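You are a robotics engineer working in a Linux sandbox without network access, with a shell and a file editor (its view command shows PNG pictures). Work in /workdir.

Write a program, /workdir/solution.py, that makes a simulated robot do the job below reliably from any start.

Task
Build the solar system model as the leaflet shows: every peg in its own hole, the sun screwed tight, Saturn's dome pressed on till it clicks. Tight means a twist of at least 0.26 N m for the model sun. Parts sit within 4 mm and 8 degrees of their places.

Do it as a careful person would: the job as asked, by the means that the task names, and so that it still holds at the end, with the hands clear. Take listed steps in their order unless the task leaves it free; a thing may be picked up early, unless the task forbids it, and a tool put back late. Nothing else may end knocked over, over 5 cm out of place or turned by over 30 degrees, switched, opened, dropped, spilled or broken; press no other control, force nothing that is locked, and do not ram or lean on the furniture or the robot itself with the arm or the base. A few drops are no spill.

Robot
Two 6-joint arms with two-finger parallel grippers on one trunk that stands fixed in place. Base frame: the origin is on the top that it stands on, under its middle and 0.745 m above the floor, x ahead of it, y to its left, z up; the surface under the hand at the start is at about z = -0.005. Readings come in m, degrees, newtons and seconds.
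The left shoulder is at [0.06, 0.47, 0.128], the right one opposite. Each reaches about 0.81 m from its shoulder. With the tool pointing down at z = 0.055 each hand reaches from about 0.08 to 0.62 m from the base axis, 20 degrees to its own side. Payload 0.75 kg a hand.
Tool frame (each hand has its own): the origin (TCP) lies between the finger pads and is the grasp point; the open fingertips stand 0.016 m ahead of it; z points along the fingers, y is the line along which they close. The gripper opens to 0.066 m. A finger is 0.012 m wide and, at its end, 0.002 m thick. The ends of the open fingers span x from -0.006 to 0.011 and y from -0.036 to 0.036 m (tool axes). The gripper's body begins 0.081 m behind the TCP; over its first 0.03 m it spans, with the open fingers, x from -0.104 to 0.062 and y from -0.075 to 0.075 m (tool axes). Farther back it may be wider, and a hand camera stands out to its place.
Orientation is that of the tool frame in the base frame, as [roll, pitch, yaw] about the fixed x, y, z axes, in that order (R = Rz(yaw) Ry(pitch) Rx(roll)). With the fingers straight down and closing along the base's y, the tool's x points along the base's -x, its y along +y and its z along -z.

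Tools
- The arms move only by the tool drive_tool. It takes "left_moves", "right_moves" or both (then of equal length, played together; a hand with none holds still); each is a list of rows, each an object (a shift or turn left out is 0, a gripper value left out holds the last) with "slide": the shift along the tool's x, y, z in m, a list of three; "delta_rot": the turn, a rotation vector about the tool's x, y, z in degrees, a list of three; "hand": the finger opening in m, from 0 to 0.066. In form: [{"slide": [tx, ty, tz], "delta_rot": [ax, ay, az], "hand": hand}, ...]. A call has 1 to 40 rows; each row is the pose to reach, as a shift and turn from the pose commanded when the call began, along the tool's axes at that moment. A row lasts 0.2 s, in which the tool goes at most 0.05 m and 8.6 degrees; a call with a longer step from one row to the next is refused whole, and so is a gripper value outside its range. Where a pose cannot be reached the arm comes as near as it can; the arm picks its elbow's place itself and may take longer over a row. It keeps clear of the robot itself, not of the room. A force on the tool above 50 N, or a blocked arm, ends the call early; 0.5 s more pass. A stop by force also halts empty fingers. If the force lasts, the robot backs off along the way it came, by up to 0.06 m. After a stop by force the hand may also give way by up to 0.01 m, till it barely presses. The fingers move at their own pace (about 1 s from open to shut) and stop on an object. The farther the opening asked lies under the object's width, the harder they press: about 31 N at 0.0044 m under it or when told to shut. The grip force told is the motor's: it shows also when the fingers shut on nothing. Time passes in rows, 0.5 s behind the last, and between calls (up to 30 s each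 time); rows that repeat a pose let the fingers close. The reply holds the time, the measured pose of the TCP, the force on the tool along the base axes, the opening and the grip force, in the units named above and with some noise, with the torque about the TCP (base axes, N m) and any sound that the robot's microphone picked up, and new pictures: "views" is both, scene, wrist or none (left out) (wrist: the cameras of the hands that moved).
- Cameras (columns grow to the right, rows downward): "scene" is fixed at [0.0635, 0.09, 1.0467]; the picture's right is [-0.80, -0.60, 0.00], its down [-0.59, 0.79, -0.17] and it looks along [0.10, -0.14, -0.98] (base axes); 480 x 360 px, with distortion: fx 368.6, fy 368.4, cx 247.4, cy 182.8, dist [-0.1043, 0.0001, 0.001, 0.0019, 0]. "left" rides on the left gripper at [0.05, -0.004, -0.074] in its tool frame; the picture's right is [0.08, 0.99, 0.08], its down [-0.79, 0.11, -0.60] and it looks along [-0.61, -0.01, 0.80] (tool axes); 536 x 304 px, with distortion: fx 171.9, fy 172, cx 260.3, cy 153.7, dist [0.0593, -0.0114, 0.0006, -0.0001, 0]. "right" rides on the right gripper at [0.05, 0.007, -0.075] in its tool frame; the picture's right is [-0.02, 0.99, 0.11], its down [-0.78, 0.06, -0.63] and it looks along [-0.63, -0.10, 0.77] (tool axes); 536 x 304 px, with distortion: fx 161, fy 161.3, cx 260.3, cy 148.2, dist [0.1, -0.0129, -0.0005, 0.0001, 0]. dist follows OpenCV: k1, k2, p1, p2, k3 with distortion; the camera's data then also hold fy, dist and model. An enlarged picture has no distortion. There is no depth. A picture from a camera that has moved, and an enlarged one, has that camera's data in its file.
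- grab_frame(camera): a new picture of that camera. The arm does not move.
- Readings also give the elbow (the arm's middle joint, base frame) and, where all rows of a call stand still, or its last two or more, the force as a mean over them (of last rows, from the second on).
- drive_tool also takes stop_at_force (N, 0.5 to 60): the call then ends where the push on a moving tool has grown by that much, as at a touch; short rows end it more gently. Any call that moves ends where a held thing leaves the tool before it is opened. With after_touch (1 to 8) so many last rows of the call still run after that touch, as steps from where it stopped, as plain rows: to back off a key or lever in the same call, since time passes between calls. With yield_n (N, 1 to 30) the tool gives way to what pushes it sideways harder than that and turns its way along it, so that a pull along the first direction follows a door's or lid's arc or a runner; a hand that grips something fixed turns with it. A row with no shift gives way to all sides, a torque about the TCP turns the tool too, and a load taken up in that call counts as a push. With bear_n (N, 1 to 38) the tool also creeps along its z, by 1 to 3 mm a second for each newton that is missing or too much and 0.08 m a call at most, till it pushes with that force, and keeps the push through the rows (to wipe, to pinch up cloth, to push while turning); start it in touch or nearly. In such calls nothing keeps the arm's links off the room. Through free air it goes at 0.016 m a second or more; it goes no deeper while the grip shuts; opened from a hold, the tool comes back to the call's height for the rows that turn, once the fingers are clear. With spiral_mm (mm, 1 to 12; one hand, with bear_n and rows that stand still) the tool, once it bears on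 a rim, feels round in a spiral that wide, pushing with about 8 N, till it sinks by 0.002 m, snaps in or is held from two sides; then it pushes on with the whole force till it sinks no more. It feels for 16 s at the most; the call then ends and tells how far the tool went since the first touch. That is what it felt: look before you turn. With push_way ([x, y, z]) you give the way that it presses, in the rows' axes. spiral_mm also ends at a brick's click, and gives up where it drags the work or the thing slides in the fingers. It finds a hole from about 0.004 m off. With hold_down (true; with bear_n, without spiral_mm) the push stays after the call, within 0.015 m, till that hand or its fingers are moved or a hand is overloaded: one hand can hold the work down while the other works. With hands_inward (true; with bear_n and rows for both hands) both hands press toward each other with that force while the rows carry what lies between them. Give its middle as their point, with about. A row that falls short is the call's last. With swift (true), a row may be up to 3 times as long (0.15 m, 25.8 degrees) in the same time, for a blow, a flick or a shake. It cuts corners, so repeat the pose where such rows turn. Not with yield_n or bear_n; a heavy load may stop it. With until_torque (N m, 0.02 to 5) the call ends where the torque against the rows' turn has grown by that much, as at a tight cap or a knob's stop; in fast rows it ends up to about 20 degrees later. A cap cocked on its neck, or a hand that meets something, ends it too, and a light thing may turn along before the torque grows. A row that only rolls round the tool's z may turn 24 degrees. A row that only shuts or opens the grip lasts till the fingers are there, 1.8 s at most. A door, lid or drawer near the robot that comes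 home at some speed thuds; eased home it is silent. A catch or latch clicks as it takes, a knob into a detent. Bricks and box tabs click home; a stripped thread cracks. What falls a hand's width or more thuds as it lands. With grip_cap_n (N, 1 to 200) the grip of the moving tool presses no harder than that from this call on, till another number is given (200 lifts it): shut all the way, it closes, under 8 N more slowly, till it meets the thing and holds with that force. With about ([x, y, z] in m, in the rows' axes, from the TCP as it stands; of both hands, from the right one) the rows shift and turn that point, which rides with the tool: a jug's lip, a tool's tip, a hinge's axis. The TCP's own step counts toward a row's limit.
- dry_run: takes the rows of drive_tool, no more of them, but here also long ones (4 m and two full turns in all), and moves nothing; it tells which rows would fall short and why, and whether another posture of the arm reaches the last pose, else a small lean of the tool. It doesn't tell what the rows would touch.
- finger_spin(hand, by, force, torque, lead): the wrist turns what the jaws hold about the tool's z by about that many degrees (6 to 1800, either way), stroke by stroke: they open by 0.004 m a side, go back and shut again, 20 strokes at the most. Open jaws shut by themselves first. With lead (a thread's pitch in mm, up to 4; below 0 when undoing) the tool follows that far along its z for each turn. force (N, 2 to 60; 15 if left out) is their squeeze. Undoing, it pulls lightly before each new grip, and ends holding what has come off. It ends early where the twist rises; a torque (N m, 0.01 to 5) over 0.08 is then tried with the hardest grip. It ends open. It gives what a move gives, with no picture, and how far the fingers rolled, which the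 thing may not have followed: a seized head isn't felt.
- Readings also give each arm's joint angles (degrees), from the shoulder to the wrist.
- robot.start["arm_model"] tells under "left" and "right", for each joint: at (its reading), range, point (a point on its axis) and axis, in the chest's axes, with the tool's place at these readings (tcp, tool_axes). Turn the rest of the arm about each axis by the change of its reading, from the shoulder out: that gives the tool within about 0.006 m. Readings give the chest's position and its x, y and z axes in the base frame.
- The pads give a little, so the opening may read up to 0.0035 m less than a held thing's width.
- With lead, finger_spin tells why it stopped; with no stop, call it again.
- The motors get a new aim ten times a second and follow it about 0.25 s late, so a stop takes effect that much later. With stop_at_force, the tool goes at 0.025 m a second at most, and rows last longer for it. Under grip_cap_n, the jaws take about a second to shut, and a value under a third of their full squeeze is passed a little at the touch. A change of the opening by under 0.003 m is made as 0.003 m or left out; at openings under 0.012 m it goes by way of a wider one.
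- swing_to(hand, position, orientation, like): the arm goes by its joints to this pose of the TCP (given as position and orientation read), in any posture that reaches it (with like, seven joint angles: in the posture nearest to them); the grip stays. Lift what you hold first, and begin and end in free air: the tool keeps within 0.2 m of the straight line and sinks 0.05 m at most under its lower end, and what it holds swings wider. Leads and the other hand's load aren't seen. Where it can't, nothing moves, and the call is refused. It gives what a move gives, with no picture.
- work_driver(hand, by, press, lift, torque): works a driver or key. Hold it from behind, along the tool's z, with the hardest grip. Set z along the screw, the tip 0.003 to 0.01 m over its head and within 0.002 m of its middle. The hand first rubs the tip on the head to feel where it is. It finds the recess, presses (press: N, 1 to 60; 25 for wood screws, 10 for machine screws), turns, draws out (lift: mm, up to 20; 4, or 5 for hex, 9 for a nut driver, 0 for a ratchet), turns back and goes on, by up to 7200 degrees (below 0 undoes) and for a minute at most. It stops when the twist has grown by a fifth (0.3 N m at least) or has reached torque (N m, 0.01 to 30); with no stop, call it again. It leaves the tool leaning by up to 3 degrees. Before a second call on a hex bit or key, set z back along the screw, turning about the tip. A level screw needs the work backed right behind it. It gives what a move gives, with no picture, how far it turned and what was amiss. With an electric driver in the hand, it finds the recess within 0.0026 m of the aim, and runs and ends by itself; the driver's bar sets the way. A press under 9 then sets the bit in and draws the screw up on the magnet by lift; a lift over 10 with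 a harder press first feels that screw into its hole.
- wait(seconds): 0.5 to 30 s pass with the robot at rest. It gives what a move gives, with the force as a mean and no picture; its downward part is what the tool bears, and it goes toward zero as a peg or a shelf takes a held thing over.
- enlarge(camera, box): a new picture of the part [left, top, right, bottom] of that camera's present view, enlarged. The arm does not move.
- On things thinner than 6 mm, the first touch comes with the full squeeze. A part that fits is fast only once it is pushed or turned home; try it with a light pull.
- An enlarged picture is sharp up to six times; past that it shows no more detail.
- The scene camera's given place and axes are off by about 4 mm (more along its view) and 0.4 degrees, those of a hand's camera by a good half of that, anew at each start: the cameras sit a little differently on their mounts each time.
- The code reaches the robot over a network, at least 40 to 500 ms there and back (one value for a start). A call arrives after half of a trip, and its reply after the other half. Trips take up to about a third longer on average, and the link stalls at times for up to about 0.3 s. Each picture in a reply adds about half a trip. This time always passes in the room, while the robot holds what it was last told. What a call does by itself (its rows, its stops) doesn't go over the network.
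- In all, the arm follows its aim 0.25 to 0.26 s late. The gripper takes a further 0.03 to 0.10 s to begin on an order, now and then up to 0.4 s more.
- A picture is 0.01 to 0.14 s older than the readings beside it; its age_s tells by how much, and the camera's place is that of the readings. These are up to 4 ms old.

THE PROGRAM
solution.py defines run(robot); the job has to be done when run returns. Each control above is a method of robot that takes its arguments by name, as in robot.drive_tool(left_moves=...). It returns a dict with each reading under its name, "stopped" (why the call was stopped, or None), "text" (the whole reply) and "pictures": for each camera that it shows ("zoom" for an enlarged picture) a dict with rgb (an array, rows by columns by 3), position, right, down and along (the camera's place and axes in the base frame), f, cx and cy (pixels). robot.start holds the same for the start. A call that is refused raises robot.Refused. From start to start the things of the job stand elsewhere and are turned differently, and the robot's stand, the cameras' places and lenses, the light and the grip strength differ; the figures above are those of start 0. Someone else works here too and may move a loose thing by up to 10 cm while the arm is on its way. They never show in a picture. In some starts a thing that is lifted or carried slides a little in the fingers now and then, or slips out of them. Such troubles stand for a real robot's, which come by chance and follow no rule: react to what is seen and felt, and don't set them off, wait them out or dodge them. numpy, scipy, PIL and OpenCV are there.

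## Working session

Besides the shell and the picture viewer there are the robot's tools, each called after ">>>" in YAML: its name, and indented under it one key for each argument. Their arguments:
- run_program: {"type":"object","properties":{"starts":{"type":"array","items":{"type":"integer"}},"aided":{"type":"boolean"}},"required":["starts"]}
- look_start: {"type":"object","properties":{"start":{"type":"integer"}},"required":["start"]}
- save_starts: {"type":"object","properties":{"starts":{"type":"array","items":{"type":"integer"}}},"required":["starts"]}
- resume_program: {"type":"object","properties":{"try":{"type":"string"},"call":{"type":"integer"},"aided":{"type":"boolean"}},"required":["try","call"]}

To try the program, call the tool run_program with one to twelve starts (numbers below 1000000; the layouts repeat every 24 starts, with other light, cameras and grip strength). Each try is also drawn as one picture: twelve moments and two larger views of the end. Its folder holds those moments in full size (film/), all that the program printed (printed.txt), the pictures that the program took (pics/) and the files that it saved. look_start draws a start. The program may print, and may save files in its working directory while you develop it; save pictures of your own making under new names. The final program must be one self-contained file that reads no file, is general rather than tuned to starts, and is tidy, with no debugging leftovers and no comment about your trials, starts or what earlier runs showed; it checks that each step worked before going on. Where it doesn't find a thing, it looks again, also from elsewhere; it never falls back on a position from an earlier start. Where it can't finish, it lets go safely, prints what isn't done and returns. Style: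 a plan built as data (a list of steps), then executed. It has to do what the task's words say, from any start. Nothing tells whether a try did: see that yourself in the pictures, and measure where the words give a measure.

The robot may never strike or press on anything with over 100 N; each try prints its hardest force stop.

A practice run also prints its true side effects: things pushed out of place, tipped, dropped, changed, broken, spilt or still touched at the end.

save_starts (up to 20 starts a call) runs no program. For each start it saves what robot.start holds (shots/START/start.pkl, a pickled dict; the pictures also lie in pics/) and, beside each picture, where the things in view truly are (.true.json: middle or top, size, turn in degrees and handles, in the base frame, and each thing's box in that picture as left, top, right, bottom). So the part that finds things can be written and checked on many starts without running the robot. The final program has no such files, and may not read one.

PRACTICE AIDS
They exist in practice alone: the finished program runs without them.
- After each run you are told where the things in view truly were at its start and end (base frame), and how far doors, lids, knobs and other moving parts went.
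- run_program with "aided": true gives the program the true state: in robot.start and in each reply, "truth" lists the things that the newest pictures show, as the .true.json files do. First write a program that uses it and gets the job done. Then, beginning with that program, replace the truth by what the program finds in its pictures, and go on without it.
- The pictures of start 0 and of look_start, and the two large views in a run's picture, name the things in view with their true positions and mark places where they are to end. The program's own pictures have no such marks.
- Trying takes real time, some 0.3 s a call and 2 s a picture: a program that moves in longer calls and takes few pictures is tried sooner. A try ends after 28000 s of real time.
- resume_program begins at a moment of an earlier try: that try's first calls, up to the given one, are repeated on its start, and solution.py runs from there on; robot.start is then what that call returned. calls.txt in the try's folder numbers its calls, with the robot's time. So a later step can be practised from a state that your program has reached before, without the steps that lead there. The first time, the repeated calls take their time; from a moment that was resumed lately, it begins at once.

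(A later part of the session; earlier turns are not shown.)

```bash
cd /workdir && cat src/30_arm.py src/40_plan.py
```

```text
# ------------------------------------------------------------------ the arms

OPEN, BASE_RADIUS, BASE_HEIGHT = .066, .09, .07
TCP = np.zeros(3)
STIFFNESS = np.array([43, 265, 227, 78, 37, 10.4])
# How far the joints come to rest behind their aims when they turn down and when they turn up.
LAG = np.array([[-.25, -1.7, -1., 0, 0, -.4], [.35, -.35, -.1, 0, 0, .4]]) * DEG
STICKY = LAG[0] < LAG[1]
JOINT_AXES = [2, 1, 1, 2, 1, 2]
JOINT_LIMITS = np.array([[-170, 170], [-85, 78], [22, 160], [-100, 100], [20, 120], [-165, 165]]) * DEG
# Expected size of an arm's errors: joint zeros, camera shift and turn, base shift and
# tilt, lengths of upper arm and forearm.
ERROR_SIZES = np.r_[.03, .02, .02, .08, .05, .04, [.0025] * 3, [.004] * 3,
                    [.008] * 3, .006, .006, .0015, .0015]
NO_ERROR = 0 * ERROR_SIZES


class Arm:
    """One arm.  Poses are true ones unless called read or aim; the load is in tool axes."""

    def __init__(self, robot, side):
        self.robot, self.side, self.reply = robot, side, robot.start
        model = robot.start['arm_model'][side]
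        chest = np.array(robot.start['chest position'])
        points, tcp = np.array(model['point']) + chest, np.array(model['tcp']) + chest
        self.shoulder, self.sign = points[1], np.sign(points[1, 1])
        self.links = norm([points[3] - points[1], points[5] - points[3], tcp - points[5]], axis=1)
        self.lens = robot.start['pictures'][side]
        C, M = camera_pose(self.lens)
        R = rot(rotvec(np.array(model['tool_axes']).T))
        self.mount = R.T @ (C - self.read()[0]), R.T @ M
        self.error = NO_ERROR
        self.aim, self.aim_known, self.lag = self.angles, False, LAG
        self.opening, self.load, self.heard = OPEN, None, ''

    # -- kinematics

    def base(self, error):
        return self.shoulder + error[12:15], turn(0, error[15]) @ turn(1, error[16])

    def forward(self, q, error=NO_ERROR):
        p, R = self.base(error)
        upper, fore, hand = self.links + np.r_[error[17:], 0]
        for i, length in enumerate([0, upper, fore, 0, 0, hand]):
            R = R @ turn(JOINT_AXES[i], q[..., i] + error[i])
            p = p + length * R[..., 2]
        return p, R

    def joints(self, p, R, error=NO_ERROR):
        origin, B = self.base(error)
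        upper, fore, hand = self.links + np.r_[error[17:], 0]
        x, y, z = np.moveaxis((p - hand * R[..., 2] - origin) @ B, -1, 0)
        waist = np.arctan2(y, x)
        elbow = np.arccos(np.clip((x * x + y * y + z * z - upper ** 2 - fore ** 2)
                                  / (2 * upper * fore), -1, 1))
        lift = np.arctan2(np.hypot(x, y), z) - np.arctan2(fore * np.sin(elbow),
                                                          upper + fore * np.cos(elbow))
        W = inv(B @ turn(2, waist) @ turn(1, lift + elbow)) @ R
        return np.stack([waist, lift, elbow, np.arctan2(W[..., 1, 2], W[..., 0, 2]),
                         np.arccos(np.clip(W[..., 2, 2], -1, 1)),
                         np.arctan2(W[..., 2, 1], -W[..., 2, 0])], -1) - error[:6]

    def camera(self, q, error=None):
        error = self.error if error is None else error
        p, R = self.forward(q, error)
        return p + R @ (self.mount[0] + error[6:9]), R @ rot(error[9:12]) @ self.mount[1]

    def leeway(self, p, R):
        """How far the joints stay from their limits at these poses."""
        q = self.joints(p, R, self.error)
        return np.minimum(q - JOINT_LIMITS[:, 0], JOINT_LIMITS[:, 1] - q).min(-1)

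    def base_gap(self, p, R, points):
        """How far the motors' aims for these poses keep tool points off the arm's own base."""
        p, R = self.forward(self.joints(p, R, self.error) + self.lag[1])
        x, y, z = np.moveaxis(p[:, None] + points @ inv(R) - flat(self.shoulder), -1, 0)
        return np.hypot((np.hypot(x, y) - BASE_RADIUS).clip(0), (z - BASE_HEIGHT).clip(0)).min(1)

    # -- readings

    def reading(self, name):
        return self.reply[f'{self.side}_{name}']

    def read(self):
        R = Rotation.from_euler('xyz', self.reading('orientation'), degrees=True).as_matrix()
        return np.array(self.reading('position')), R

    @property
    def angles(self):
        return self.joints(*self.read())

    def pose(self):
        return self.forward(self.angles, self.error)

    def place_of(self, point=TCP):
        p, R = self.pose()
        return p + R @ point

    def held(self):
        return self.load.moved(*self.pose())

    # -- camera

    def enlarge(self, box):
        reply = self.robot.enlarge(camera=self.side, box=[int(round(b)) for b in box])
        return View(reply['pictures']['zoom'], self)

    def look(self, points=None):
        """The sharpest picture that holds those of the points which the camera can see."""
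        lens = self.lens
        size = np.array(lens['rgb'].shape[1::-1])
        if points is None:
            return self.enlarge([0, 0, *size])
        C, M = self.camera(self.angles)
        d = (points - C) @ M
        xy = np.clip(d[:, :2] / np.maximum(d[:, 2:], .01), -1.8, 1.8)
        r2 = dot(xy, xy)[:, None]
        uv = lens['f'] * xy * (1 + lens['dist'][0] * r2 + lens['dist'][1] * r2 ** 2)
        uv = np.clip(uv + [lens['cx'], lens['cy']], 0, size)
        half = size * np.clip((np.ptp(uv, axis=0) / size).max(), 1 / 5, 1) / 2
        middle = np.clip((uv.min(0) + uv.max(0)) / 2, half, size - half)
        return self.enlarge([*(middle - half), *(middle + half)])

    def scan(self):
        """Overlapping enlarged pictures of all that shows above and between the fingers."""
        size = np.array(self.lens['rgb'].shape[1::-1])
        corners = [(x, y) for y in (0, .29) for x in (0, .3, .6)] + [(.3, .58)]
        return [self.enlarge([*(size * c), *(size * np.add(c, .4))]) for c in corners]

    # -- motion

    def drive(self, aims, opening=None, **options):
        """Send the motors through these joint angles, a row each.  Tells if they fell short."""
        for first in range(0, len(aims), 40):
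            p0, R0 = self.forward(self.aim)
            rows = [{'slide': (R0.T @ (p - p0)).tolist(), 'delta_rot': (rotvec(R0.T @ R) / DEG).tolist()}
                    for p, R in zip(*self.forward(np.array(aims[first:first + 40])))]
            if opening is not None:
                self.opening = rows[0]['hand'] = float(np.clip(opening, 0, OPEN))
            self.reply = self.robot.drive_tool(**{self.side + '_moves': rows}, **options)
            self.heard += str(self.reply.get('heard') or '')
            self.aim = aims[first:first + 40][-1]
            stopped = self.reply['stopped'] or 'out of reach' in self.reply['text']
            if stopped or 'bear_n' in options:
                self.aim, self.aim_known = self.angles + self.lag.mean(0), False
                return stopped
        return None

    def reset_aim(self):
        """Make the motors' aim known exactly; to be done in free air."""
        if not self.aim_known:
            aim = self.angles
            self.reply = self.robot.swing_to(hand=self.side, position=self.reading('position'),
                                             orientation=self.reading('orientation'))
            self.aim, self.aim_known = aim, True

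    def learn_lag(self, wanted, rising, gain):
        """Note by how much the joints have missed these angles, coming through free air."""
        if self.aim_known:
            change = gain * (np.array([~rising, rising]) | ~STICKY) * (wanted - self.angles)
            self.lag = LAG + np.clip(self.lag - LAG + change, -1.5 * DEG, 1.5 * DEG)

    def follow(self, path, pace=.035, touch=False, **options):
        """Drive along a finely drawn path of poses."""
        q = self.joints(*path, self.error)
        p, R = path
        cost = np.maximum(norm(np.diff(p, axis=0), axis=1) / pace,
                          norm(rotvec(inv(R[:-1]) @ R[1:]), axis=1) / (6 * DEG))
        gone = np.r_[0, np.cumsum(cost + 1e-9)]
        rows = np.r_[0, .5, np.ones(int(gone[-1])), .5].cumsum()
        q = np.stack([np.interp(rows / rows[-1] * gone[-1], gone, j) for j in q.T], -1)
        rising, moving = np.gradient(q, axis=0) > 0, np.ptp(q, axis=0) > .15 * DEG
        lag = np.where(moving, np.where(rising, self.lag[1], self.lag[0]), self.lag.mean(0))
        stopped = self.drive(q + lag, **options)
        if not touch:
            self.learn_lag(q[-1], rising[-1], .6 * ((abs(q[-1] - q[-3]) > .4 * DEG) | ~STICKY))
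        return stopped

    def slide(self, goal, R=None, point=TCP, pace=.012, **options):
        """Move a point that rides with the tool straight to its goal."""
        p0, R0 = self.pose()
        t = np.linspace(0, 1, 20)[:, None]
        axes = rot(t * rotvec((R0 if R is None else R) @ R0.T)) @ R0
        return self.follow(((1 - t) * (p0 + R0 @ point) + t * goal - axes @ point, axes), pace, **options)

    def jacobian(self, q, point):
        """Where a tool point is at these angles, and how it moves with each of them."""
        p, R = self.forward(q + 1e-5 * np.eye(7, 6), self.error)
        places = p + R @ point
        return places[6], (places[:6] - places[6]).T / 1e-5

    def approach(self, goal, R, point, way, gaps):
        """Bring a tool point exactly to the goal along a way, pausing so far short of it.

        A sticky joint either keeps its direction or stands still, and the others make up for it.
        Past the goal, the hand stops where it feels a touch.
        """
        places = goal - np.outer(gaps, way)
        self.slide(places[0], R, point, pace=.008)
        q = self.joints(places - R @ point, R, self.error)
        rising, pace = q[-1] > q[0], abs(q[-1] - q[0]) / len(q)
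        still = STICKY & (pace < np.where(pace == pace[1:3].min(), .25, .15) * DEG)
        for i in range(1, len(q)):
            before = self.angles
            wanted = np.where(still, before, q[i])
            place, J = self.jacobian(wanted, point)
            share = np.where(STICKY, .25, 1) * ~still
            wanted += share * (np.linalg.pinv(J * share, .02) @ (places[i] - place))
            aim = wanted + np.where(still, self.lag.mean(0), np.where(rising, self.lag[1], self.lag[0]))
            if gaps[i - 1] > 0:
                free = np.array(self.reading('ft_force'))
            stopped = self.drive([(self.aim + aim) / 2, aim])
            dbg('    down', mm(gaps[i]), mm(self.place_of(point) - places[i]), self.reading('ft_force'), still * 1)
            if stopped or gaps[i] < 0 and (free - self.reading('ft_force')) @ way > 3.5:
                return
            if gaps[i] > 0:
                waiting = STICKY & (abs(self.angles - before) < .05 * DEG) & (rising == (before > wanted))
                self.learn_lag(wanted, rising, ~(still | waiting) / (i + .3))

    def roll(self, angle, pace=22 * DEG, **options):
        """Turn the last joint alone to this angle."""
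        aims = np.tile(self.aim, (int(abs(angle - self.aim[5]) / pace) + 1, 1))
        aims[:, 5] = np.linspace(self.aim[5], angle, len(aims) + 1)[1:]
        return self.drive(aims, **options)

    def press(self, newtons, point=TCP, shift=TCP):
        """Lean straight down on what the hand touches at that point, by the joints' spring."""
        J = self.jacobian(self.angles, point)[1]
        torque = -newtons * J[2]
        play = (self.lag[1] - self.lag[0]) / 2 * np.tanh(torque / .3)
        aim = self.angles + self.lag.mean(0) + play + torque / STIFFNESS + np.linalg.pinv(J) @ shift
        aim[5] = self.aim[5]
        rows = int(abs(aim - self.aim).max() / (.4 * DEG)) + 2
        return self.drive(np.linspace(self.aim, aim, rows)[1:])

    def grip(self, opening, **options):
        self.drive([self.aim], opening, **options)
        self.opening = max(self.opening, self.reading('grip_width'))

    def holds(self, part):
        return -.0065 < self.reading('grip_width') - 2 * part.radius < .002

    def arc(self, poses, n=40):
        """A path through these poses that swings about the shoulder."""
        keys = []
        for p, R in poses:
            wrist = p - self.links[2] * R[:, 2] - self.shoulder
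            azimuth = np.arctan2(wrist[1], wrist[0])
            R = tool_axes(azimuth).T @ R
            lean = tip_over(UP, R[:, 2])
            keys.append([azimuth, *(turn(2, -azimuth) @ (p - self.shoulder)), *rotvec(lean),
                         rotvec(lean.T @ R)[2]])
        k = np.concatenate([np.linspace(a, b, n) for a, b in zip(keys, keys[1:])])
        p = self.shoulder + np.einsum('nij,nj->ni', turn(2, k[:, 0]), k[:, 1:4])
        return p, tool_axes(k[:, 0]) @ rot(k[:, 4:7]) @ turn(2, k[:, 7])


class Calibration:
    """Fits both arms' errors, the disc's pose and the kit's scale to pictures of the disc."""

    def __init__(self, arms, disc):
        self.arms, self.disc = arms, disc
        self.sights = {arm: [] for arm in arms}
        self.usual = np.r_[disc.origin, disc.yaw, disc.scale, NO_ERROR, NO_ERROR]
        self.sizes = np.r_[.05, .05, .02, .2, .04, ERROR_SIZES, ERROR_SIZES]
        self.state = 0 * self.sizes

    def add(self, view, covariance):
        floor = np.diag([.0002] * 3 + [.0006] * 3) ** 2
        weight = np.linalg.inv(np.linalg.cholesky(covariance + floor))
        self.sights[view.arm].append((view.joints, self.disc.local(view.C),
                                      turn(2, -self.disc.yaw) @ view.M, weight))
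        self.solve()

    def apply(self, state):
        x = self.usual + state * self.sizes
        self.disc.origin, self.disc.yaw, self.disc.scale = x[:3], x[3], x[4]
        for arm, error in zip(self.arms, np.split(x[5:], 2)):
            arm.error = error

    def misfit(self, state, data):
        self.apply(state)
        out = []
        for arm, (q, place, axes, weight) in data.items():
            C, M = arm.camera(q)
            seen = turn(2, self.disc.yaw) @ axes
            shift = np.einsum('ni,nij->nj', C - self.disc.world(place), seen)
            D = inv(seen) @ M
            twist = (D - inv(D))[:, [2, 0, 1], [1, 2, 0]] / 2
            out.append(np.einsum('nij,nj->ni', weight, np.c_[shift, twist]))
        return np.concatenate(out)

    def solve(self):
        data = {arm: [np.array(c) for c in zip(*rows)] for arm, rows in self.sights.items() if rows}
        eye = np.eye(len(self.state))
        for k in range(8):
            r = self.misfit(self.state, data)
            J = np.array([(self.misfit(self.state + 1e-4 * e, data) - r).ravel() / 1e-4 for e in eye])
            weighted = J / np.repeat(1 + (k > 1) * dot(r, r) / 30, 6)
            step = np.linalg.solve(weighted @ J.T + eye, weighted @ r.ravel() + self.state)
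            self.state -= step
            if k > 1 and abs(step).max() < .01:
                break
        self.apply(self.state)


# ------------------------------------------------------------------ choosing poses

def hand_points(opening):
    """Points on the fingers, their rail, the cameras and the wrist, in tool axes."""
    points = [block([-.022, 0, .022], np.linspace(-.077, .077, 13), [-.07, -.098]),
              block([.042, .054, .066], [-.014, 0, .014], [-.067, -.095]),
              block(np.linspace(-.12, -.06, 5), [-.026, 0, .026], [-.092, -.14])]
    points += [.048 * circle(10) + z * UP for z in (-.135, -.17, -.205, -.24)]
    for z in (.016, .01, .004, -.004, -.014, -.025, -.036, -.047, -.06):
        low, high, thick = (np.interp(z, [-.047, .016], ends)
                            for ends in ([-.03, -.005], [.032, .011], [.027, .003]))
        ys = np.outer([1, -1], [opening / 2, opening / 2 + thick]).ravel()
        points.append(block(np.linspace(low, high, 3), ys, [z]))
    return np.concatenate(points)


def opening_for(part):
    return min(OPEN, 2 * part.radius + .016)


class Terrain:
    """The heights of all that the hands keep clear of, widened by several margins."""
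    CELL, CORNER, SHAPE = .002, np.array([-.2, -.8]), (550, 800)

    def __init__(self, board, leaflet, disc, parts):
        xy = self.CORNER + self.CELL * (np.moveaxis(np.indices(self.SHAPE), 0, -1) + .5)
        X = np.dstack([xy, np.zeros(self.SHAPE)])
        x, y, _ = np.moveaxis(board.local(X), -1, 0)
        on_board = (abs(x) < BOARD_HALF[0]) & (abs(y) < BOARD_HALF[1])
        level = np.where(on_board, BOARD_LEVEL, TABLE_LEVEL)
        level[norm(disc.local(X)[..., :2], axis=-1) < DISC_RADIUS] = 0
        along, behind, _ = np.moveaxis((X - leaflet.middle) @ leaflet.axes, -1, 0)
        card = np.minimum(LEAFLET_SLOPE * (behind + .008), 10 * (leaflet.half + .035 - abs(along)))
        clutter = np.minimum(x - .39, .11)
        level = np.maximum(level, TABLE_LEVEL + np.maximum(np.minimum(card, .28), clutter))
        self.ground = board.origin[2] + board.scale * level
        for mx, my, half_x, half_y, top in FIXTURES:
            level[(abs(x - mx) < half_x) & (abs(y - my) < half_y)] = top
        height = board.origin[2] + board.scale * level
        for radius, top in ((.055, .055), (.035, .105), (.024, 1.)):
            height[norm(xy, axis=-1) < radius] = top
        height[(abs(xy[..., 0]) < .11) & (abs(abs(xy[..., 1]) - .47) < .11)] = .025
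        height[norm(abs(xy - [.06, 0]) - [0, .47], axis=-1) < .095] = .085
        for part in parts:
            bounds = part.bounds()
            X = block(*(np.arange(a, b, .0015) for a, b in zip(bounds.min(0), bounds.max(0))))
            X = X[part.contains(X)]
            np.maximum.at(height, self.cells(X), X[:, 2])
        self.maps = [cv2.dilate(height, cv2.getStructuringElement(cv2.MORPH_ELLIPSE, (n, n)))
                     for n in (3, 7, 13, 25)]
        self.maps[-1] = np.maximum(self.maps[0], np.minimum(self.maps[-1], board.origin[2] + .07))

    def cells(self, X):
        index = np.clip((X[..., :2] - self.CORNER) / self.CELL, 0, np.subtract(self.SHAPE, 1))
        return tuple(np.moveaxis(index.astype(int), -1, 0))

    def depths(self, p, R, points):
        """For each margin, how deep these tool points would lie in the terrain."""
        X = p[:, None] + points @ inv(R)
        cells = self.cells(X)
        return np.array([(heights[cells] - X[..., 2]).max(1) for heights in self.maps])

    def rate(self, arm, goal, R, point, opening, back):
        """The cost of bringing a tool point to the goal with these axes, from so far back."""
        p = goal - np.einsum('...ij,...j', R, point)
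        R = np.broadcast_to(R, p.shape + (3,))
        before = p - back * R[..., 2]
        above = flat(before) + UP * np.maximum(before[..., 2:], p[..., 2:] + .095)
        leeway = np.min([arm.leeway(place, R) for place in (p, before, above)], axis=0)
        ok, cost = leeway > 3 * DEG, np.full(leeway.shape, np.inf)
        points = hand_points(opening)
        depths = np.maximum(*(self.depths(place[ok], R[ok], points) for place in (p, before)))
        gap = np.minimum(*(arm.base_gap(place[ok], R[ok], points) for place in (p, before)))
        tilt = angle_between(R[ok][..., 2], -UP)
        elbow = arm.joints(p[ok], R[ok], arm.error)[:, 2]
        cost[ok] = (np.clip(depths[:3].T / .003, 0, [5, 1, 1]) @ [20, 4, 1] + (tilt / (30 * DEG)) ** 2
                    + np.exp(1 - leeway[ok] / (6 * DEG)) + np.exp((50 * DEG - elbow) / (15 * DEG))
                    + np.exp((.033 - gap) / .006))
        return cost


# Ways to take a part by its ball: the place between the pads with its cost, and the tool's
# tilt about the closing line and lean across it, both against the part's axis.
GRIP_POINTS = [(.002, .008, 0), (.002, .012, 1.5), (.005, .012, 2), (-.001, .012, 2)]
SPINS = turn(2, np.arange(24) * 15 * DEG)
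Grasp = namedtuple('Grasp', 'cost arm axes point')


def grasp_table(part):
    leans = [0] if part.name in SATURN else [0, 12, -12] + [24, -24] * int(part.radius > .01)
    tilts = [tilt for tilt in range(-136, 137, 8) if abs(abs(tilt) - part.tilt / DEG) < 73]
    rows = [(turn(0, lean * DEG) @ tool_axes(0., tilt * DEG), [x, 0, z],
             cost + (lean / 15) ** 2 + (min(tilt - 16, 0) / 20) ** 2)
            for x, z, cost in GRIP_POINTS for lean in leans for tilt in tilts]
    if part.name == 'dome':    # the fingertips have to stay above the ring
        rows = [(tool_axes(0., np.arctan(slope)), [.003 + x, 0, .0125 + .008 * abs(slope) - x * slope],
                 500 * abs(x) + 12 * abs(slope)) for x in (-.003, 0, .003) for slope in np.linspace(-.56, .56, 9)]
    if part.name == 'ring':    # to lift it off a flat surface
        rows.append((tool_axes(0.), [.003, 0, .015], 4))
    return [np.array(column) for column in zip(*rows)]


def rate_grasps(terrain, arm, table, part):
    """For each way to hold the part as it lies: the least cost and the tool's axes for that."""
    axes, points, costs = table
    lying = tip_over(UP, part.axis) @ turn(2, np.arctan2(part.axis[1], part.axis[0]))
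    R = lying @ SPINS @ axes[:, None]
    cost = terrain.rate(arm, part.centre, R, points[:, None], opening_for(part), part.radius + .02)
    return cost.min(1) + costs / 2, R[np.arange(len(R)), cost.argmin(1)], points


def best_grasp(terrain, arms, part, goal):
    """The best way to take the part so that it can be put down as the goal."""
    grasps, table = [], grasp_table(part)
    for arm in arms:
        cost, axes, points = rate_grasps(terrain, arm, table, part)
        cost = cost + rate_grasps(terrain, arm, table, goal.moved(.003 * UP))[0]
        grasps.append(Grasp(cost.min(), arm, axes[cost.argmin()], points[cost.argmin()]))
    return min(grasps, key=lambda grasp: grasp.cost)
```

```bash
cd /workdir && cat src/10_kit.py src/20_view.py
```

```text
"""Build the solar system model with two arms and their hand cameras.

The printed orbit disc is the reference for everything: each picture of it locates the
camera, and those pictures calibrate both arms.  The loose parts are found by their outlines
in many pictures.  PLAN lists the leaflet's steps; each one is carried out, checked by
camera or by feel, and tried again if need be.  Lengths are in metres, angles in radians.
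"""
import itertools
from collections import Counter, namedtuple
from functools import cached_property

import cv2
import numpy as np
from numpy.linalg import norm
from scipy.optimize import linear_sum_assignment
from scipy.spatial.transform import Rotation

DEG = np.pi / 180
UP = np.array([0., 0., 1.])


# ------------------------------------------------------------------ geometry

def unit(v):
    return v / (norm(v, axis=-1, keepdims=True) + 1e-12)


def dot(a, b):
    return np.sum(a * b, axis=-1)


def flat(v):
    return v * [1, 1, 0]


def angle_between(a, b):
    return np.arccos(np.clip(dot(unit(a), unit(b)), -1, 1))


def polar(radius, degrees):
    return radius * np.array([np.cos(degrees * DEG), np.sin(degrees * DEG), 0.])


def circle(n):
    """n unit vectors round the z axis."""
    a = np.arange(n) * 2 * np.pi / n
    return np.stack([np.cos(a), np.sin(a), 0 * a], -1)


def block(xs, ys, zs):
    return np.stack(np.meshgrid(xs, ys, zs), -1).reshape(-1, 3)


def turn(axis, angle):
    """Rotation matrices about coordinate axis 0, 1 or 2."""
    angle = np.asarray(angle, float)
    i, j = (axis + 1) % 3, (axis + 2) % 3
    R = np.zeros(angle.shape + (3, 3))
    R[..., axis, axis] = 1
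    R[..., i, i] = R[..., j, j] = np.cos(angle)
    R[..., j, i], R[..., i, j] = np.sin(angle), -np.sin(angle)
    return R


def rot(vector):
    return Rotation.from_rotvec(vector).as_matrix()


def rotvec(R):
    return Rotation.from_matrix(R).as_rotvec()


def inv(R):
    return np.swapaxes(R, -1, -2)


def tip_over(a, b):
    """The smallest rotation that takes direction a to direction b."""
    return rot(unit(np.cross(a, b)) * angle_between(a, b)[..., None])


def tool_axes(heading, tilt=0.):
    """The fingers point down, then lean by tilt toward heading, where the camera looks."""
    return turn(2, heading) @ turn(1, np.pi - np.asarray(tilt))


def robust_step(J, error, prior, floor, start, likely=0.):
    """Solve J x = error, ignoring outliers; prior is how far each unknown may lie from likely."""
    x, scale, pull = np.zeros(J.shape[1]), start, (floor / np.asarray(prior)) ** 2
    for _ in range(10):
        left = error - J @ x
        scale = max(floor, min(scale, 3 * np.median(abs(left))))
        weighted = J.T / (1 + (left / scale) ** 2) ** 2
        H = weighted @ J + np.diag(pull)
        x = np.linalg.solve(H, weighted @ error + pull * likely)
    return x, error - J @ x, H


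# ------------------------------------------------------------------ the kit
# Its proportions; the common scale is measured.  Places are in the disc's frame: the origin
# is the middle of its face and the lettering reads along x.

DISC_RADIUS, BOARD_HALF = .12, np.array([.33, .14])
BOARD_LEVEL, TABLE_LEVEL = -.02, -.026
# The board's racks and stands: middle, half sizes and top.
FIXTURES = [(-.23, y, .054, .014, -.006) for y in (.07, -.005, -.08)] + [
    (.23, -.08, .054, .014, -.006), (.19, -.005, .014, .014, -.006), (.19, .08, .004, .004, -.008),
    (.27, .08, .009, .009, 0), (.27, -.004, .012, .012, 0)]
LEAFLET_HALF, LEAFLET_SLOPE = .21, 2.
STUD_HEIGHT, THREAD_START, THREAD_PITCH = .012, .0073, .0025
HOLE_DEPTH, PIN_HEIGHT, SNAP_TRAVEL = .014, .0111, .002
ORBITS = [.0459, .0549, .06395, .07395, .083, .091, .09905, .106]
SPOT_RADIUS, MARK_RADIUS, HOLE_RADIUS = .0202, .0082, .0039
HOLES = {'mercury': polar(.046, 250), 'venus': polar(.055, 330), 'earth': polar(.064, 200),
         'mars': polar(.074, 290), 'jupiter': polar(.0832, 140), 'bowl': polar(.091, 45),
         'uranus': polar(.099, 355), 'neptune': polar(.1061, 95), 'moon': polar(.0931, 218.95)}

# A part is a ball, of which the span between two heights exists, and rods (radius, bottom,
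# top) on one axis.  Heights count from the ball's centre.  Prints are circles (radius, height,
# step) where the surface turns brighter (1) or darker (-1) away from its top.
Shape = namedtuple('Shape', 'radius span rods colour prints', defaults=[()])


def peg(radius):
    end = -.04 - .6 * radius
    return [(.00355, end + .001, 0), (.0025, end, 0)]


def stripes(radius, latitudes):
    """The edges of dark stripes round a ball, from the bottom up."""
    return [(*polar(radius, degrees)[:2], (-1) ** i) for i, degrees in enumerate(latitudes)]


def planet(radius, colour, latitudes=()):
    return Shape(.99 * radius, (-radius, radius), peg(radius), colour, stripes(radius, latitudes))


SHAPES = {
    'sun': Shape(.025, (-.025, .025), [(.012, -.036, 0)], (.78, .61, .13)),
    'mercury': planet(.008, (.74, .55, .39)),
    'venus': planet(.011, (.71, .53, .46)),
    'earth': planet(.012, (.41, .79, .43)),
    'moon': planet(.007, (.61, .59, .53)),
    'mars': planet(.0095, (.93, .28, .22)),
    'jupiter': planet(.021, (.79, .53, .30), [-16, -.7, 6, 21.3, 31.5, 45, 54]),
    'uranus': planet(.015, (.37, .69, .62)),
    'neptune': planet(.0145, (.32, .47, .82)),
    'bowl': Shape(.0168, (-.017, 0), peg(.017) + [(.0168, 0, 0), (.004, 0, .0101), (.003, 0, PIN_HEIGHT)],
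                  (.66, .61, .44)),
    'ring': Shape(.0293, (0, 0), [(.0293, -.002, .002)], (.72, .60, .35),
                  [(r, .002, (-1) ** i) for i, r in enumerate([.0201, .0217, .0251, .0267])]),
    'dome': Shape(.0169, (0, .017), [(.0169, -.004, 0)], (.68, .61, .41),
                  stripes(.017, [20.5, 23.7, 31.7, 36, 43, 48, 56, 61, 67, 72])),
}
SATURN = ('bowl', 'ring', 'dome')


# ------------------------------------------------------------------ pictures

# Corners of a finger in tool axes, from the middle of its pad's plane.
FINGER = np.array([[-.004, 0, .018], [.012, 0, .018], [-.004, .004, .018], [.012, .004, .018],
                   [-.02, 0, -.065], [.034, 0, -.065], [-.02, .028, -.065], [.034, .028, -.065]])


def sample(image, uv):
    uv = np.asarray(uv, 'f4')
    return cv2.remap(image, uv[..., 0], uv[..., 1], cv2.INTER_LINEAR,
                     borderMode=cv2.BORDER_REPLICATE)


def peak(response):
    """Each row's highest point: its index, its place in -1..1 and whether it lies inside."""
    n = response.shape[1]
    top = response.argmax(1)
    i, rows = np.clip(top, 1, n - 2), np.arange(len(top))
    a, b, c = response[rows, i - 1], response[rows, i], response[rows, i + 1]
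    fine = i + np.clip((a - c) / (2 * (a - 2 * b + c) - 1e-9), -1, 1)
    return (rows, i), 2 * fine / (n - 1) - 1, top == i


def camera_pose(picture):
    axes = np.array([picture['right'], picture['down'], picture['along']]).T
    return np.array(picture['position'], float), rot(rotvec(axes))


class View:
    """An enlarged picture, with its camera's place C and axes M."""

    def __init__(self, picture, arm):
        self.rgb, self.f = picture['rgb'], picture['f']
        self.middle = np.array([picture['cx'], picture['cy']])
        self.size = np.array(self.rgb.shape[1::-1])
        self.arm, self.opening = arm, arm.opening
        C, M = camera_pose(picture)
        R = M @ arm.mount[1].T
        self.joints = arm.joints(C - R @ arm.mount[0], R)
        self.place()

    def place(self):
        self.C, self.M = self.arm.camera(self.joints)
        self.tool = self.arm.forward(self.joints, self.arm.error)

    @cached_property
    def clear(self):
        """Where the picture is not covered by the hand's own fingers."""
        mask = np.ones(self.rgb.shape[:2], 'u1')
        for side in (1, -1):
            corners = (FINGER + [0, self.opening / 2, 0]) * [1, side, 1]
            uv = self.pixel(self.tool[0] + corners @ self.tool[1].T)
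            cv2.fillConvexPoly(mask, cv2.convexHull(uv.astype('i4')), 0)
        return mask

    @cached_property
    def edges(self):
        """Rays through the picture's edges and the directions across them, in camera axes."""
        image = cv2.GaussianBlur(np.sqrt(self.rgb + np.float32(10)), (0, 0), 1.)
        gx, gy = cv2.Sobel(image, -1, 1, 0, scale=100), cv2.Sobel(image, -1, 0, 1, scale=100)
        strength = np.hypot(gx, gy)
        noise = np.percentile(strength[::4, ::4].max(2), 25)
        found = cv2.Canny(gx.astype('i2'), gy.astype('i2'), 25 + 2 * noise, 50 + 3 * noise,
                          L2gradient=True)
        y, x = np.nonzero(found * self.clear)
        channel = strength[y, x].argmax(1)
        rays = unit(np.c_[np.c_[x, y] - self.middle, np.full(len(x), self.f)])
        across = unit(np.cross(rays, np.c_[-gy[y, x, channel], gx[y, x, channel], 0 * x]))
        return rays.astype('f4'), across.astype('f4')

    def shows(self, X):
        uv = self.pixel(X)
        x, y = np.moveaxis(np.clip(uv, 0, self.size - 1).astype(int), -1, 0)
        between = abs((X - self.tool[0]) @ self.tool[1][:, 1]) < self.opening / 2 - .002
        return self.inside(uv) & ((self.clear[y, x] > 0) | between)

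    def pixel(self, X):
        d = (X - self.C) @ self.M
        return self.middle + self.f * d[..., :2] / np.maximum(d[..., 2:], 1e-3)

    def ray(self, uv):
        d = (uv - self.middle) / self.f
        return unit(np.concatenate([d, np.ones_like(d[..., :1])], -1) @ self.M.T)

    def inside(self, uv, margin=3):
        return ((uv > margin) & (uv < self.size - 1 - margin)).all(-1)

    def pose_jacobian(self, X):
        d = (X - self.C) @ self.M
        x, y, z = d[:, 0] / d[:, 2], d[:, 1] / d[:, 2], d[:, 2]
        return self.f * np.stack([np.c_[-1 / z, 0 * z, x / z, x * y, -1 - x * x, y],
                                  np.c_[0 * z, -1 / z, y / z, 1 + y * y, -x * y, -x]], 1)

    def nudge(self, step):
        self.C, self.M = self.C + self.M @ step[:3], self.M @ rot(step[3:6])


# ------------------------------------------------------------------ the orbit disc

def find_marks(view, centre, half):
    """Dark holes inside bright rings on the level of centre: their places and pixels."""
    steps = np.arange(-half, half, .001)
    grid = centre + np.stack(np.meshgrid(steps, steps, [0.]), -1)[:, :, 0]
    uv = view.pixel(grid)
    light = cv2.GaussianBlur(np.log(sample(view.rgb.max(2), uv) + np.float32(12)), (0, 0), .8)

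    def around(mm):
        shifts = np.round(mm * circle(12)[:, :2]).astype(int)
        return np.sort([np.roll(light, s, (0, 1)) for s in shifts], 0)

    ring = around(6)
    score = np.minimum(ring[0] - light, 2 * (ring[6] - around(11)[6])) * view.inside(uv)
    tops = (score == cv2.dilate(score, np.ones((11, 11)))) & (score > .25)
    best = np.argsort(-score[tops])[:16]
    return grid[tops][best], uv[tops][best]


def match_marks(points, known=None):
    """Lay the hole pattern on the points: matched indices, complex turn and origin."""
    model = np.array([complex(*h[:2]) for h in HOLES.values()])
    seen = points[:, 0] + 1j * points[:, 1]
    best, result = 4.6 if known is None else 2.7, None
    for i, j in itertools.combinations(range(len(seen)), 2):
        turns = (seen[j] - seen[i]) / (model - model[:, None] + 1e-9)
        likely = abs(abs(turns) - 1) < .25 if known is None else abs(turns - known) < .25
        for a, b in zip(*np.nonzero(likely)):
            origin = seen[i] - turns[a, b] * model[a]
            gaps = abs((origin + turns[a, b] * model)[:, None] - seen)
            fits = np.maximum(0, 1 - (gaps.min(1) / .009) ** 2)
            if fits.sum() > best:
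                best, result = fits.sum(), (fits > 0, gaps.argmin(1)[fits > 0], turns[a, b], origin)
    return result


def disc_lines():
    """Points on the disc's print, their normals, and the step there (0 for a bright line)."""
    circles = [(0, r, int(r * 1500), 0) for r in ORBITS] + [(0, SPOT_RADIUS, 40, -1)]
    for hole in HOLES.values():
        circles += [(hole, MARK_RADIUS, 24, -1), (hole, HOLE_RADIUS, 12, 1)]
    rows = [(c + r * circle(n), circle(n), np.full(n, step)) for c, r, n, step in circles]
    return [np.concatenate(column) for column in zip(*rows)]


class Disc:
    """The disc's pose and the kit's scale."""
    LINES = disc_lines()

    def __init__(self, origin, yaw, scale):
        self.origin, self.yaw, self.scale = origin, yaw, scale

    @classmethod
    def find(cls, view, centre):
        match = match_marks(find_marks(view, centre, .3)[0])
        if match is None:
            return None
        origin = np.array([match[3].real, match[3].imag, centre[2]])
        return cls(origin, np.angle(match[2]), .96)

    def world(self, local):
        return self.origin + self.scale * np.asarray(local) @ turn(2, self.yaw).T

    def local(self, X):
        return (X - self.origin) @ turn(2, self.yaw) / self.scale

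    def snap(self, view):
        """Roughly place a camera whose pose is far off, by the ringed holes."""
        points, uv = find_marks(view, self.origin, .24)
        match = match_marks(points, self.scale * np.exp(1j * self.yaw)) or match_marks(points)
        if match is None:
            return False
        X, uv = self.world(list(HOLES.values()))[match[0]], uv[match[1]]
        back = turn(2, self.yaw - np.angle(match[2]))
        view.C = self.origin + back @ (view.C - [match[3].real, match[3].imag, self.origin[2]])
        view.M = back @ view.M
        for _ in range(8):
            J = view.pose_jacobian(X).reshape(-1, 6)
            damping = np.diag([1e5] * 3 + [1e3] * 3)
            view.nudge(np.linalg.solve(J.T @ J + damping, J.T @ (uv - view.pixel(X)).ravel()))
        return True

    def track(self, view):
        """Place the camera exactly by the print.  Gives the pose's covariance, or None."""
        points, normals, step = self.LINES
        X, outward = self.world(points), normals @ turn(2, self.yaw).T
        image = cv2.GaussianBlur(view.rgb.max(2).astype('f4'), (0, 0), .7)
        for reach in (.003, .002, .0012, .001):
            uv = view.pixel(X)
            n = unit(view.pixel(X + 1e-4 * np.cross(UP, outward)) - uv)[:, ::-1] * [1, -1]
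            zoom = dot(view.pixel(X + 1e-4 * outward) - uv, n) / 1e-4
            n, zoom = n * np.sign(zoom)[:, None], abs(zoom)
            span, gap = np.clip(zoom * reach, 1.2, 20), np.clip(zoom * .0008, 1.5, 8)[:, None]
            offsets = np.linspace(-1, 1, 21) * span[:, None]
            a, b, c, d, e = [sample(image, uv[:, None] + (offsets + o)[..., None] * n[:, None])
                             for o in (-gap, -.8, 0, .8, gap)]
            edge = step[:, None] * (d - b)
            at, place, ok = peak(np.where(step[:, None] == 0, c - (a + e) / 2, edge))
            ok &= view.inside(uv, 4) & (zoom > 450) & ((X - view.C) @ view.M[:, 2] > .02)
            ok &= np.where(step == 0, (c - np.maximum(a, e))[at] > 3, edge[at] > 9)
            if ok.sum() < 100:
                return None
            J = np.einsum('nij,ni->nj', view.pose_jacobian(X[ok]), n[ok])
            x, left, H = robust_step(np.c_[J, step[ok] == -1, step[ok] == 1], (place * span)[ok],
                                     [.015] * 3 + [.05] * 3 + [.15] * 2, .15, np.median(span))
            view.nudge(x)
        good = abs(left) < np.maximum(.5, .0002 * zoom[ok])
        if good.sum() < 150 or good.mean() < .65 or (good & (step[ok] != 0)).sum() < 30:
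            return None
        return np.linalg.inv(H)[:6, :6] * .6 ** 2


Leaflet = namedtuple('Leaflet', 'middle axes half')


def find_leaflet(views, board):
    """The white leaflet's lower edge.  If it does not show, all behind the board is taken for it."""
    sides = [[way * LEAFLET_HALF, z / LEAFLET_SLOPE, z] for way in (1, -1) for z in np.linspace(.01, .12, 8)]
    edge = np.r_[sides, np.outer(np.linspace(-.9, .9, 8), [LEAFLET_HALF, 0, 0])]
    inward = .004 * np.repeat([[-1, 0, 0], [1, 0, 0], [0, .7, .7]], 8, axis=0)
    places = block(np.arange(-.16, .16, .004), np.arange(.13, .23, .004), [TABLE_LEVEL])
    best, found = .3, Leaflet(board.world([0, .17, TABLE_LEVEL]), turn(2, board.yaw), BOARD_HALF[0])
    for R in turn(2, board.yaw + np.arange(-5, 6) * DEG):
        X = board.world(places)[:, None] + edge @ R.T
        steps, count = np.zeros((2, *X.shape[:2]))
        for view in [view for view in views if view.shows(X[::97]).any()]:
            inner, outer = (sample(view.rgb, view.pixel(X + way * inward @ R.T)).min(-1) + 10. for way in (1, -1))
            seen = view.shows(X)
            steps, count = steps + seen * np.clip(np.log(inner / outer) / .2, -1, 1), count + seen
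        score = steps.sum(1) / (count.sum(1) + 30)
        if score.max() > best:
            best, found = score.max(), Leaflet(board.world(places[score.argmax()]), R, board.scale * LEAFLET_HALF)
    dbg('leaflet', round(best, 2), found and (mm(found[0]), round((rotvec(found[1])[2] - board.yaw) / DEG)))
    return found
```

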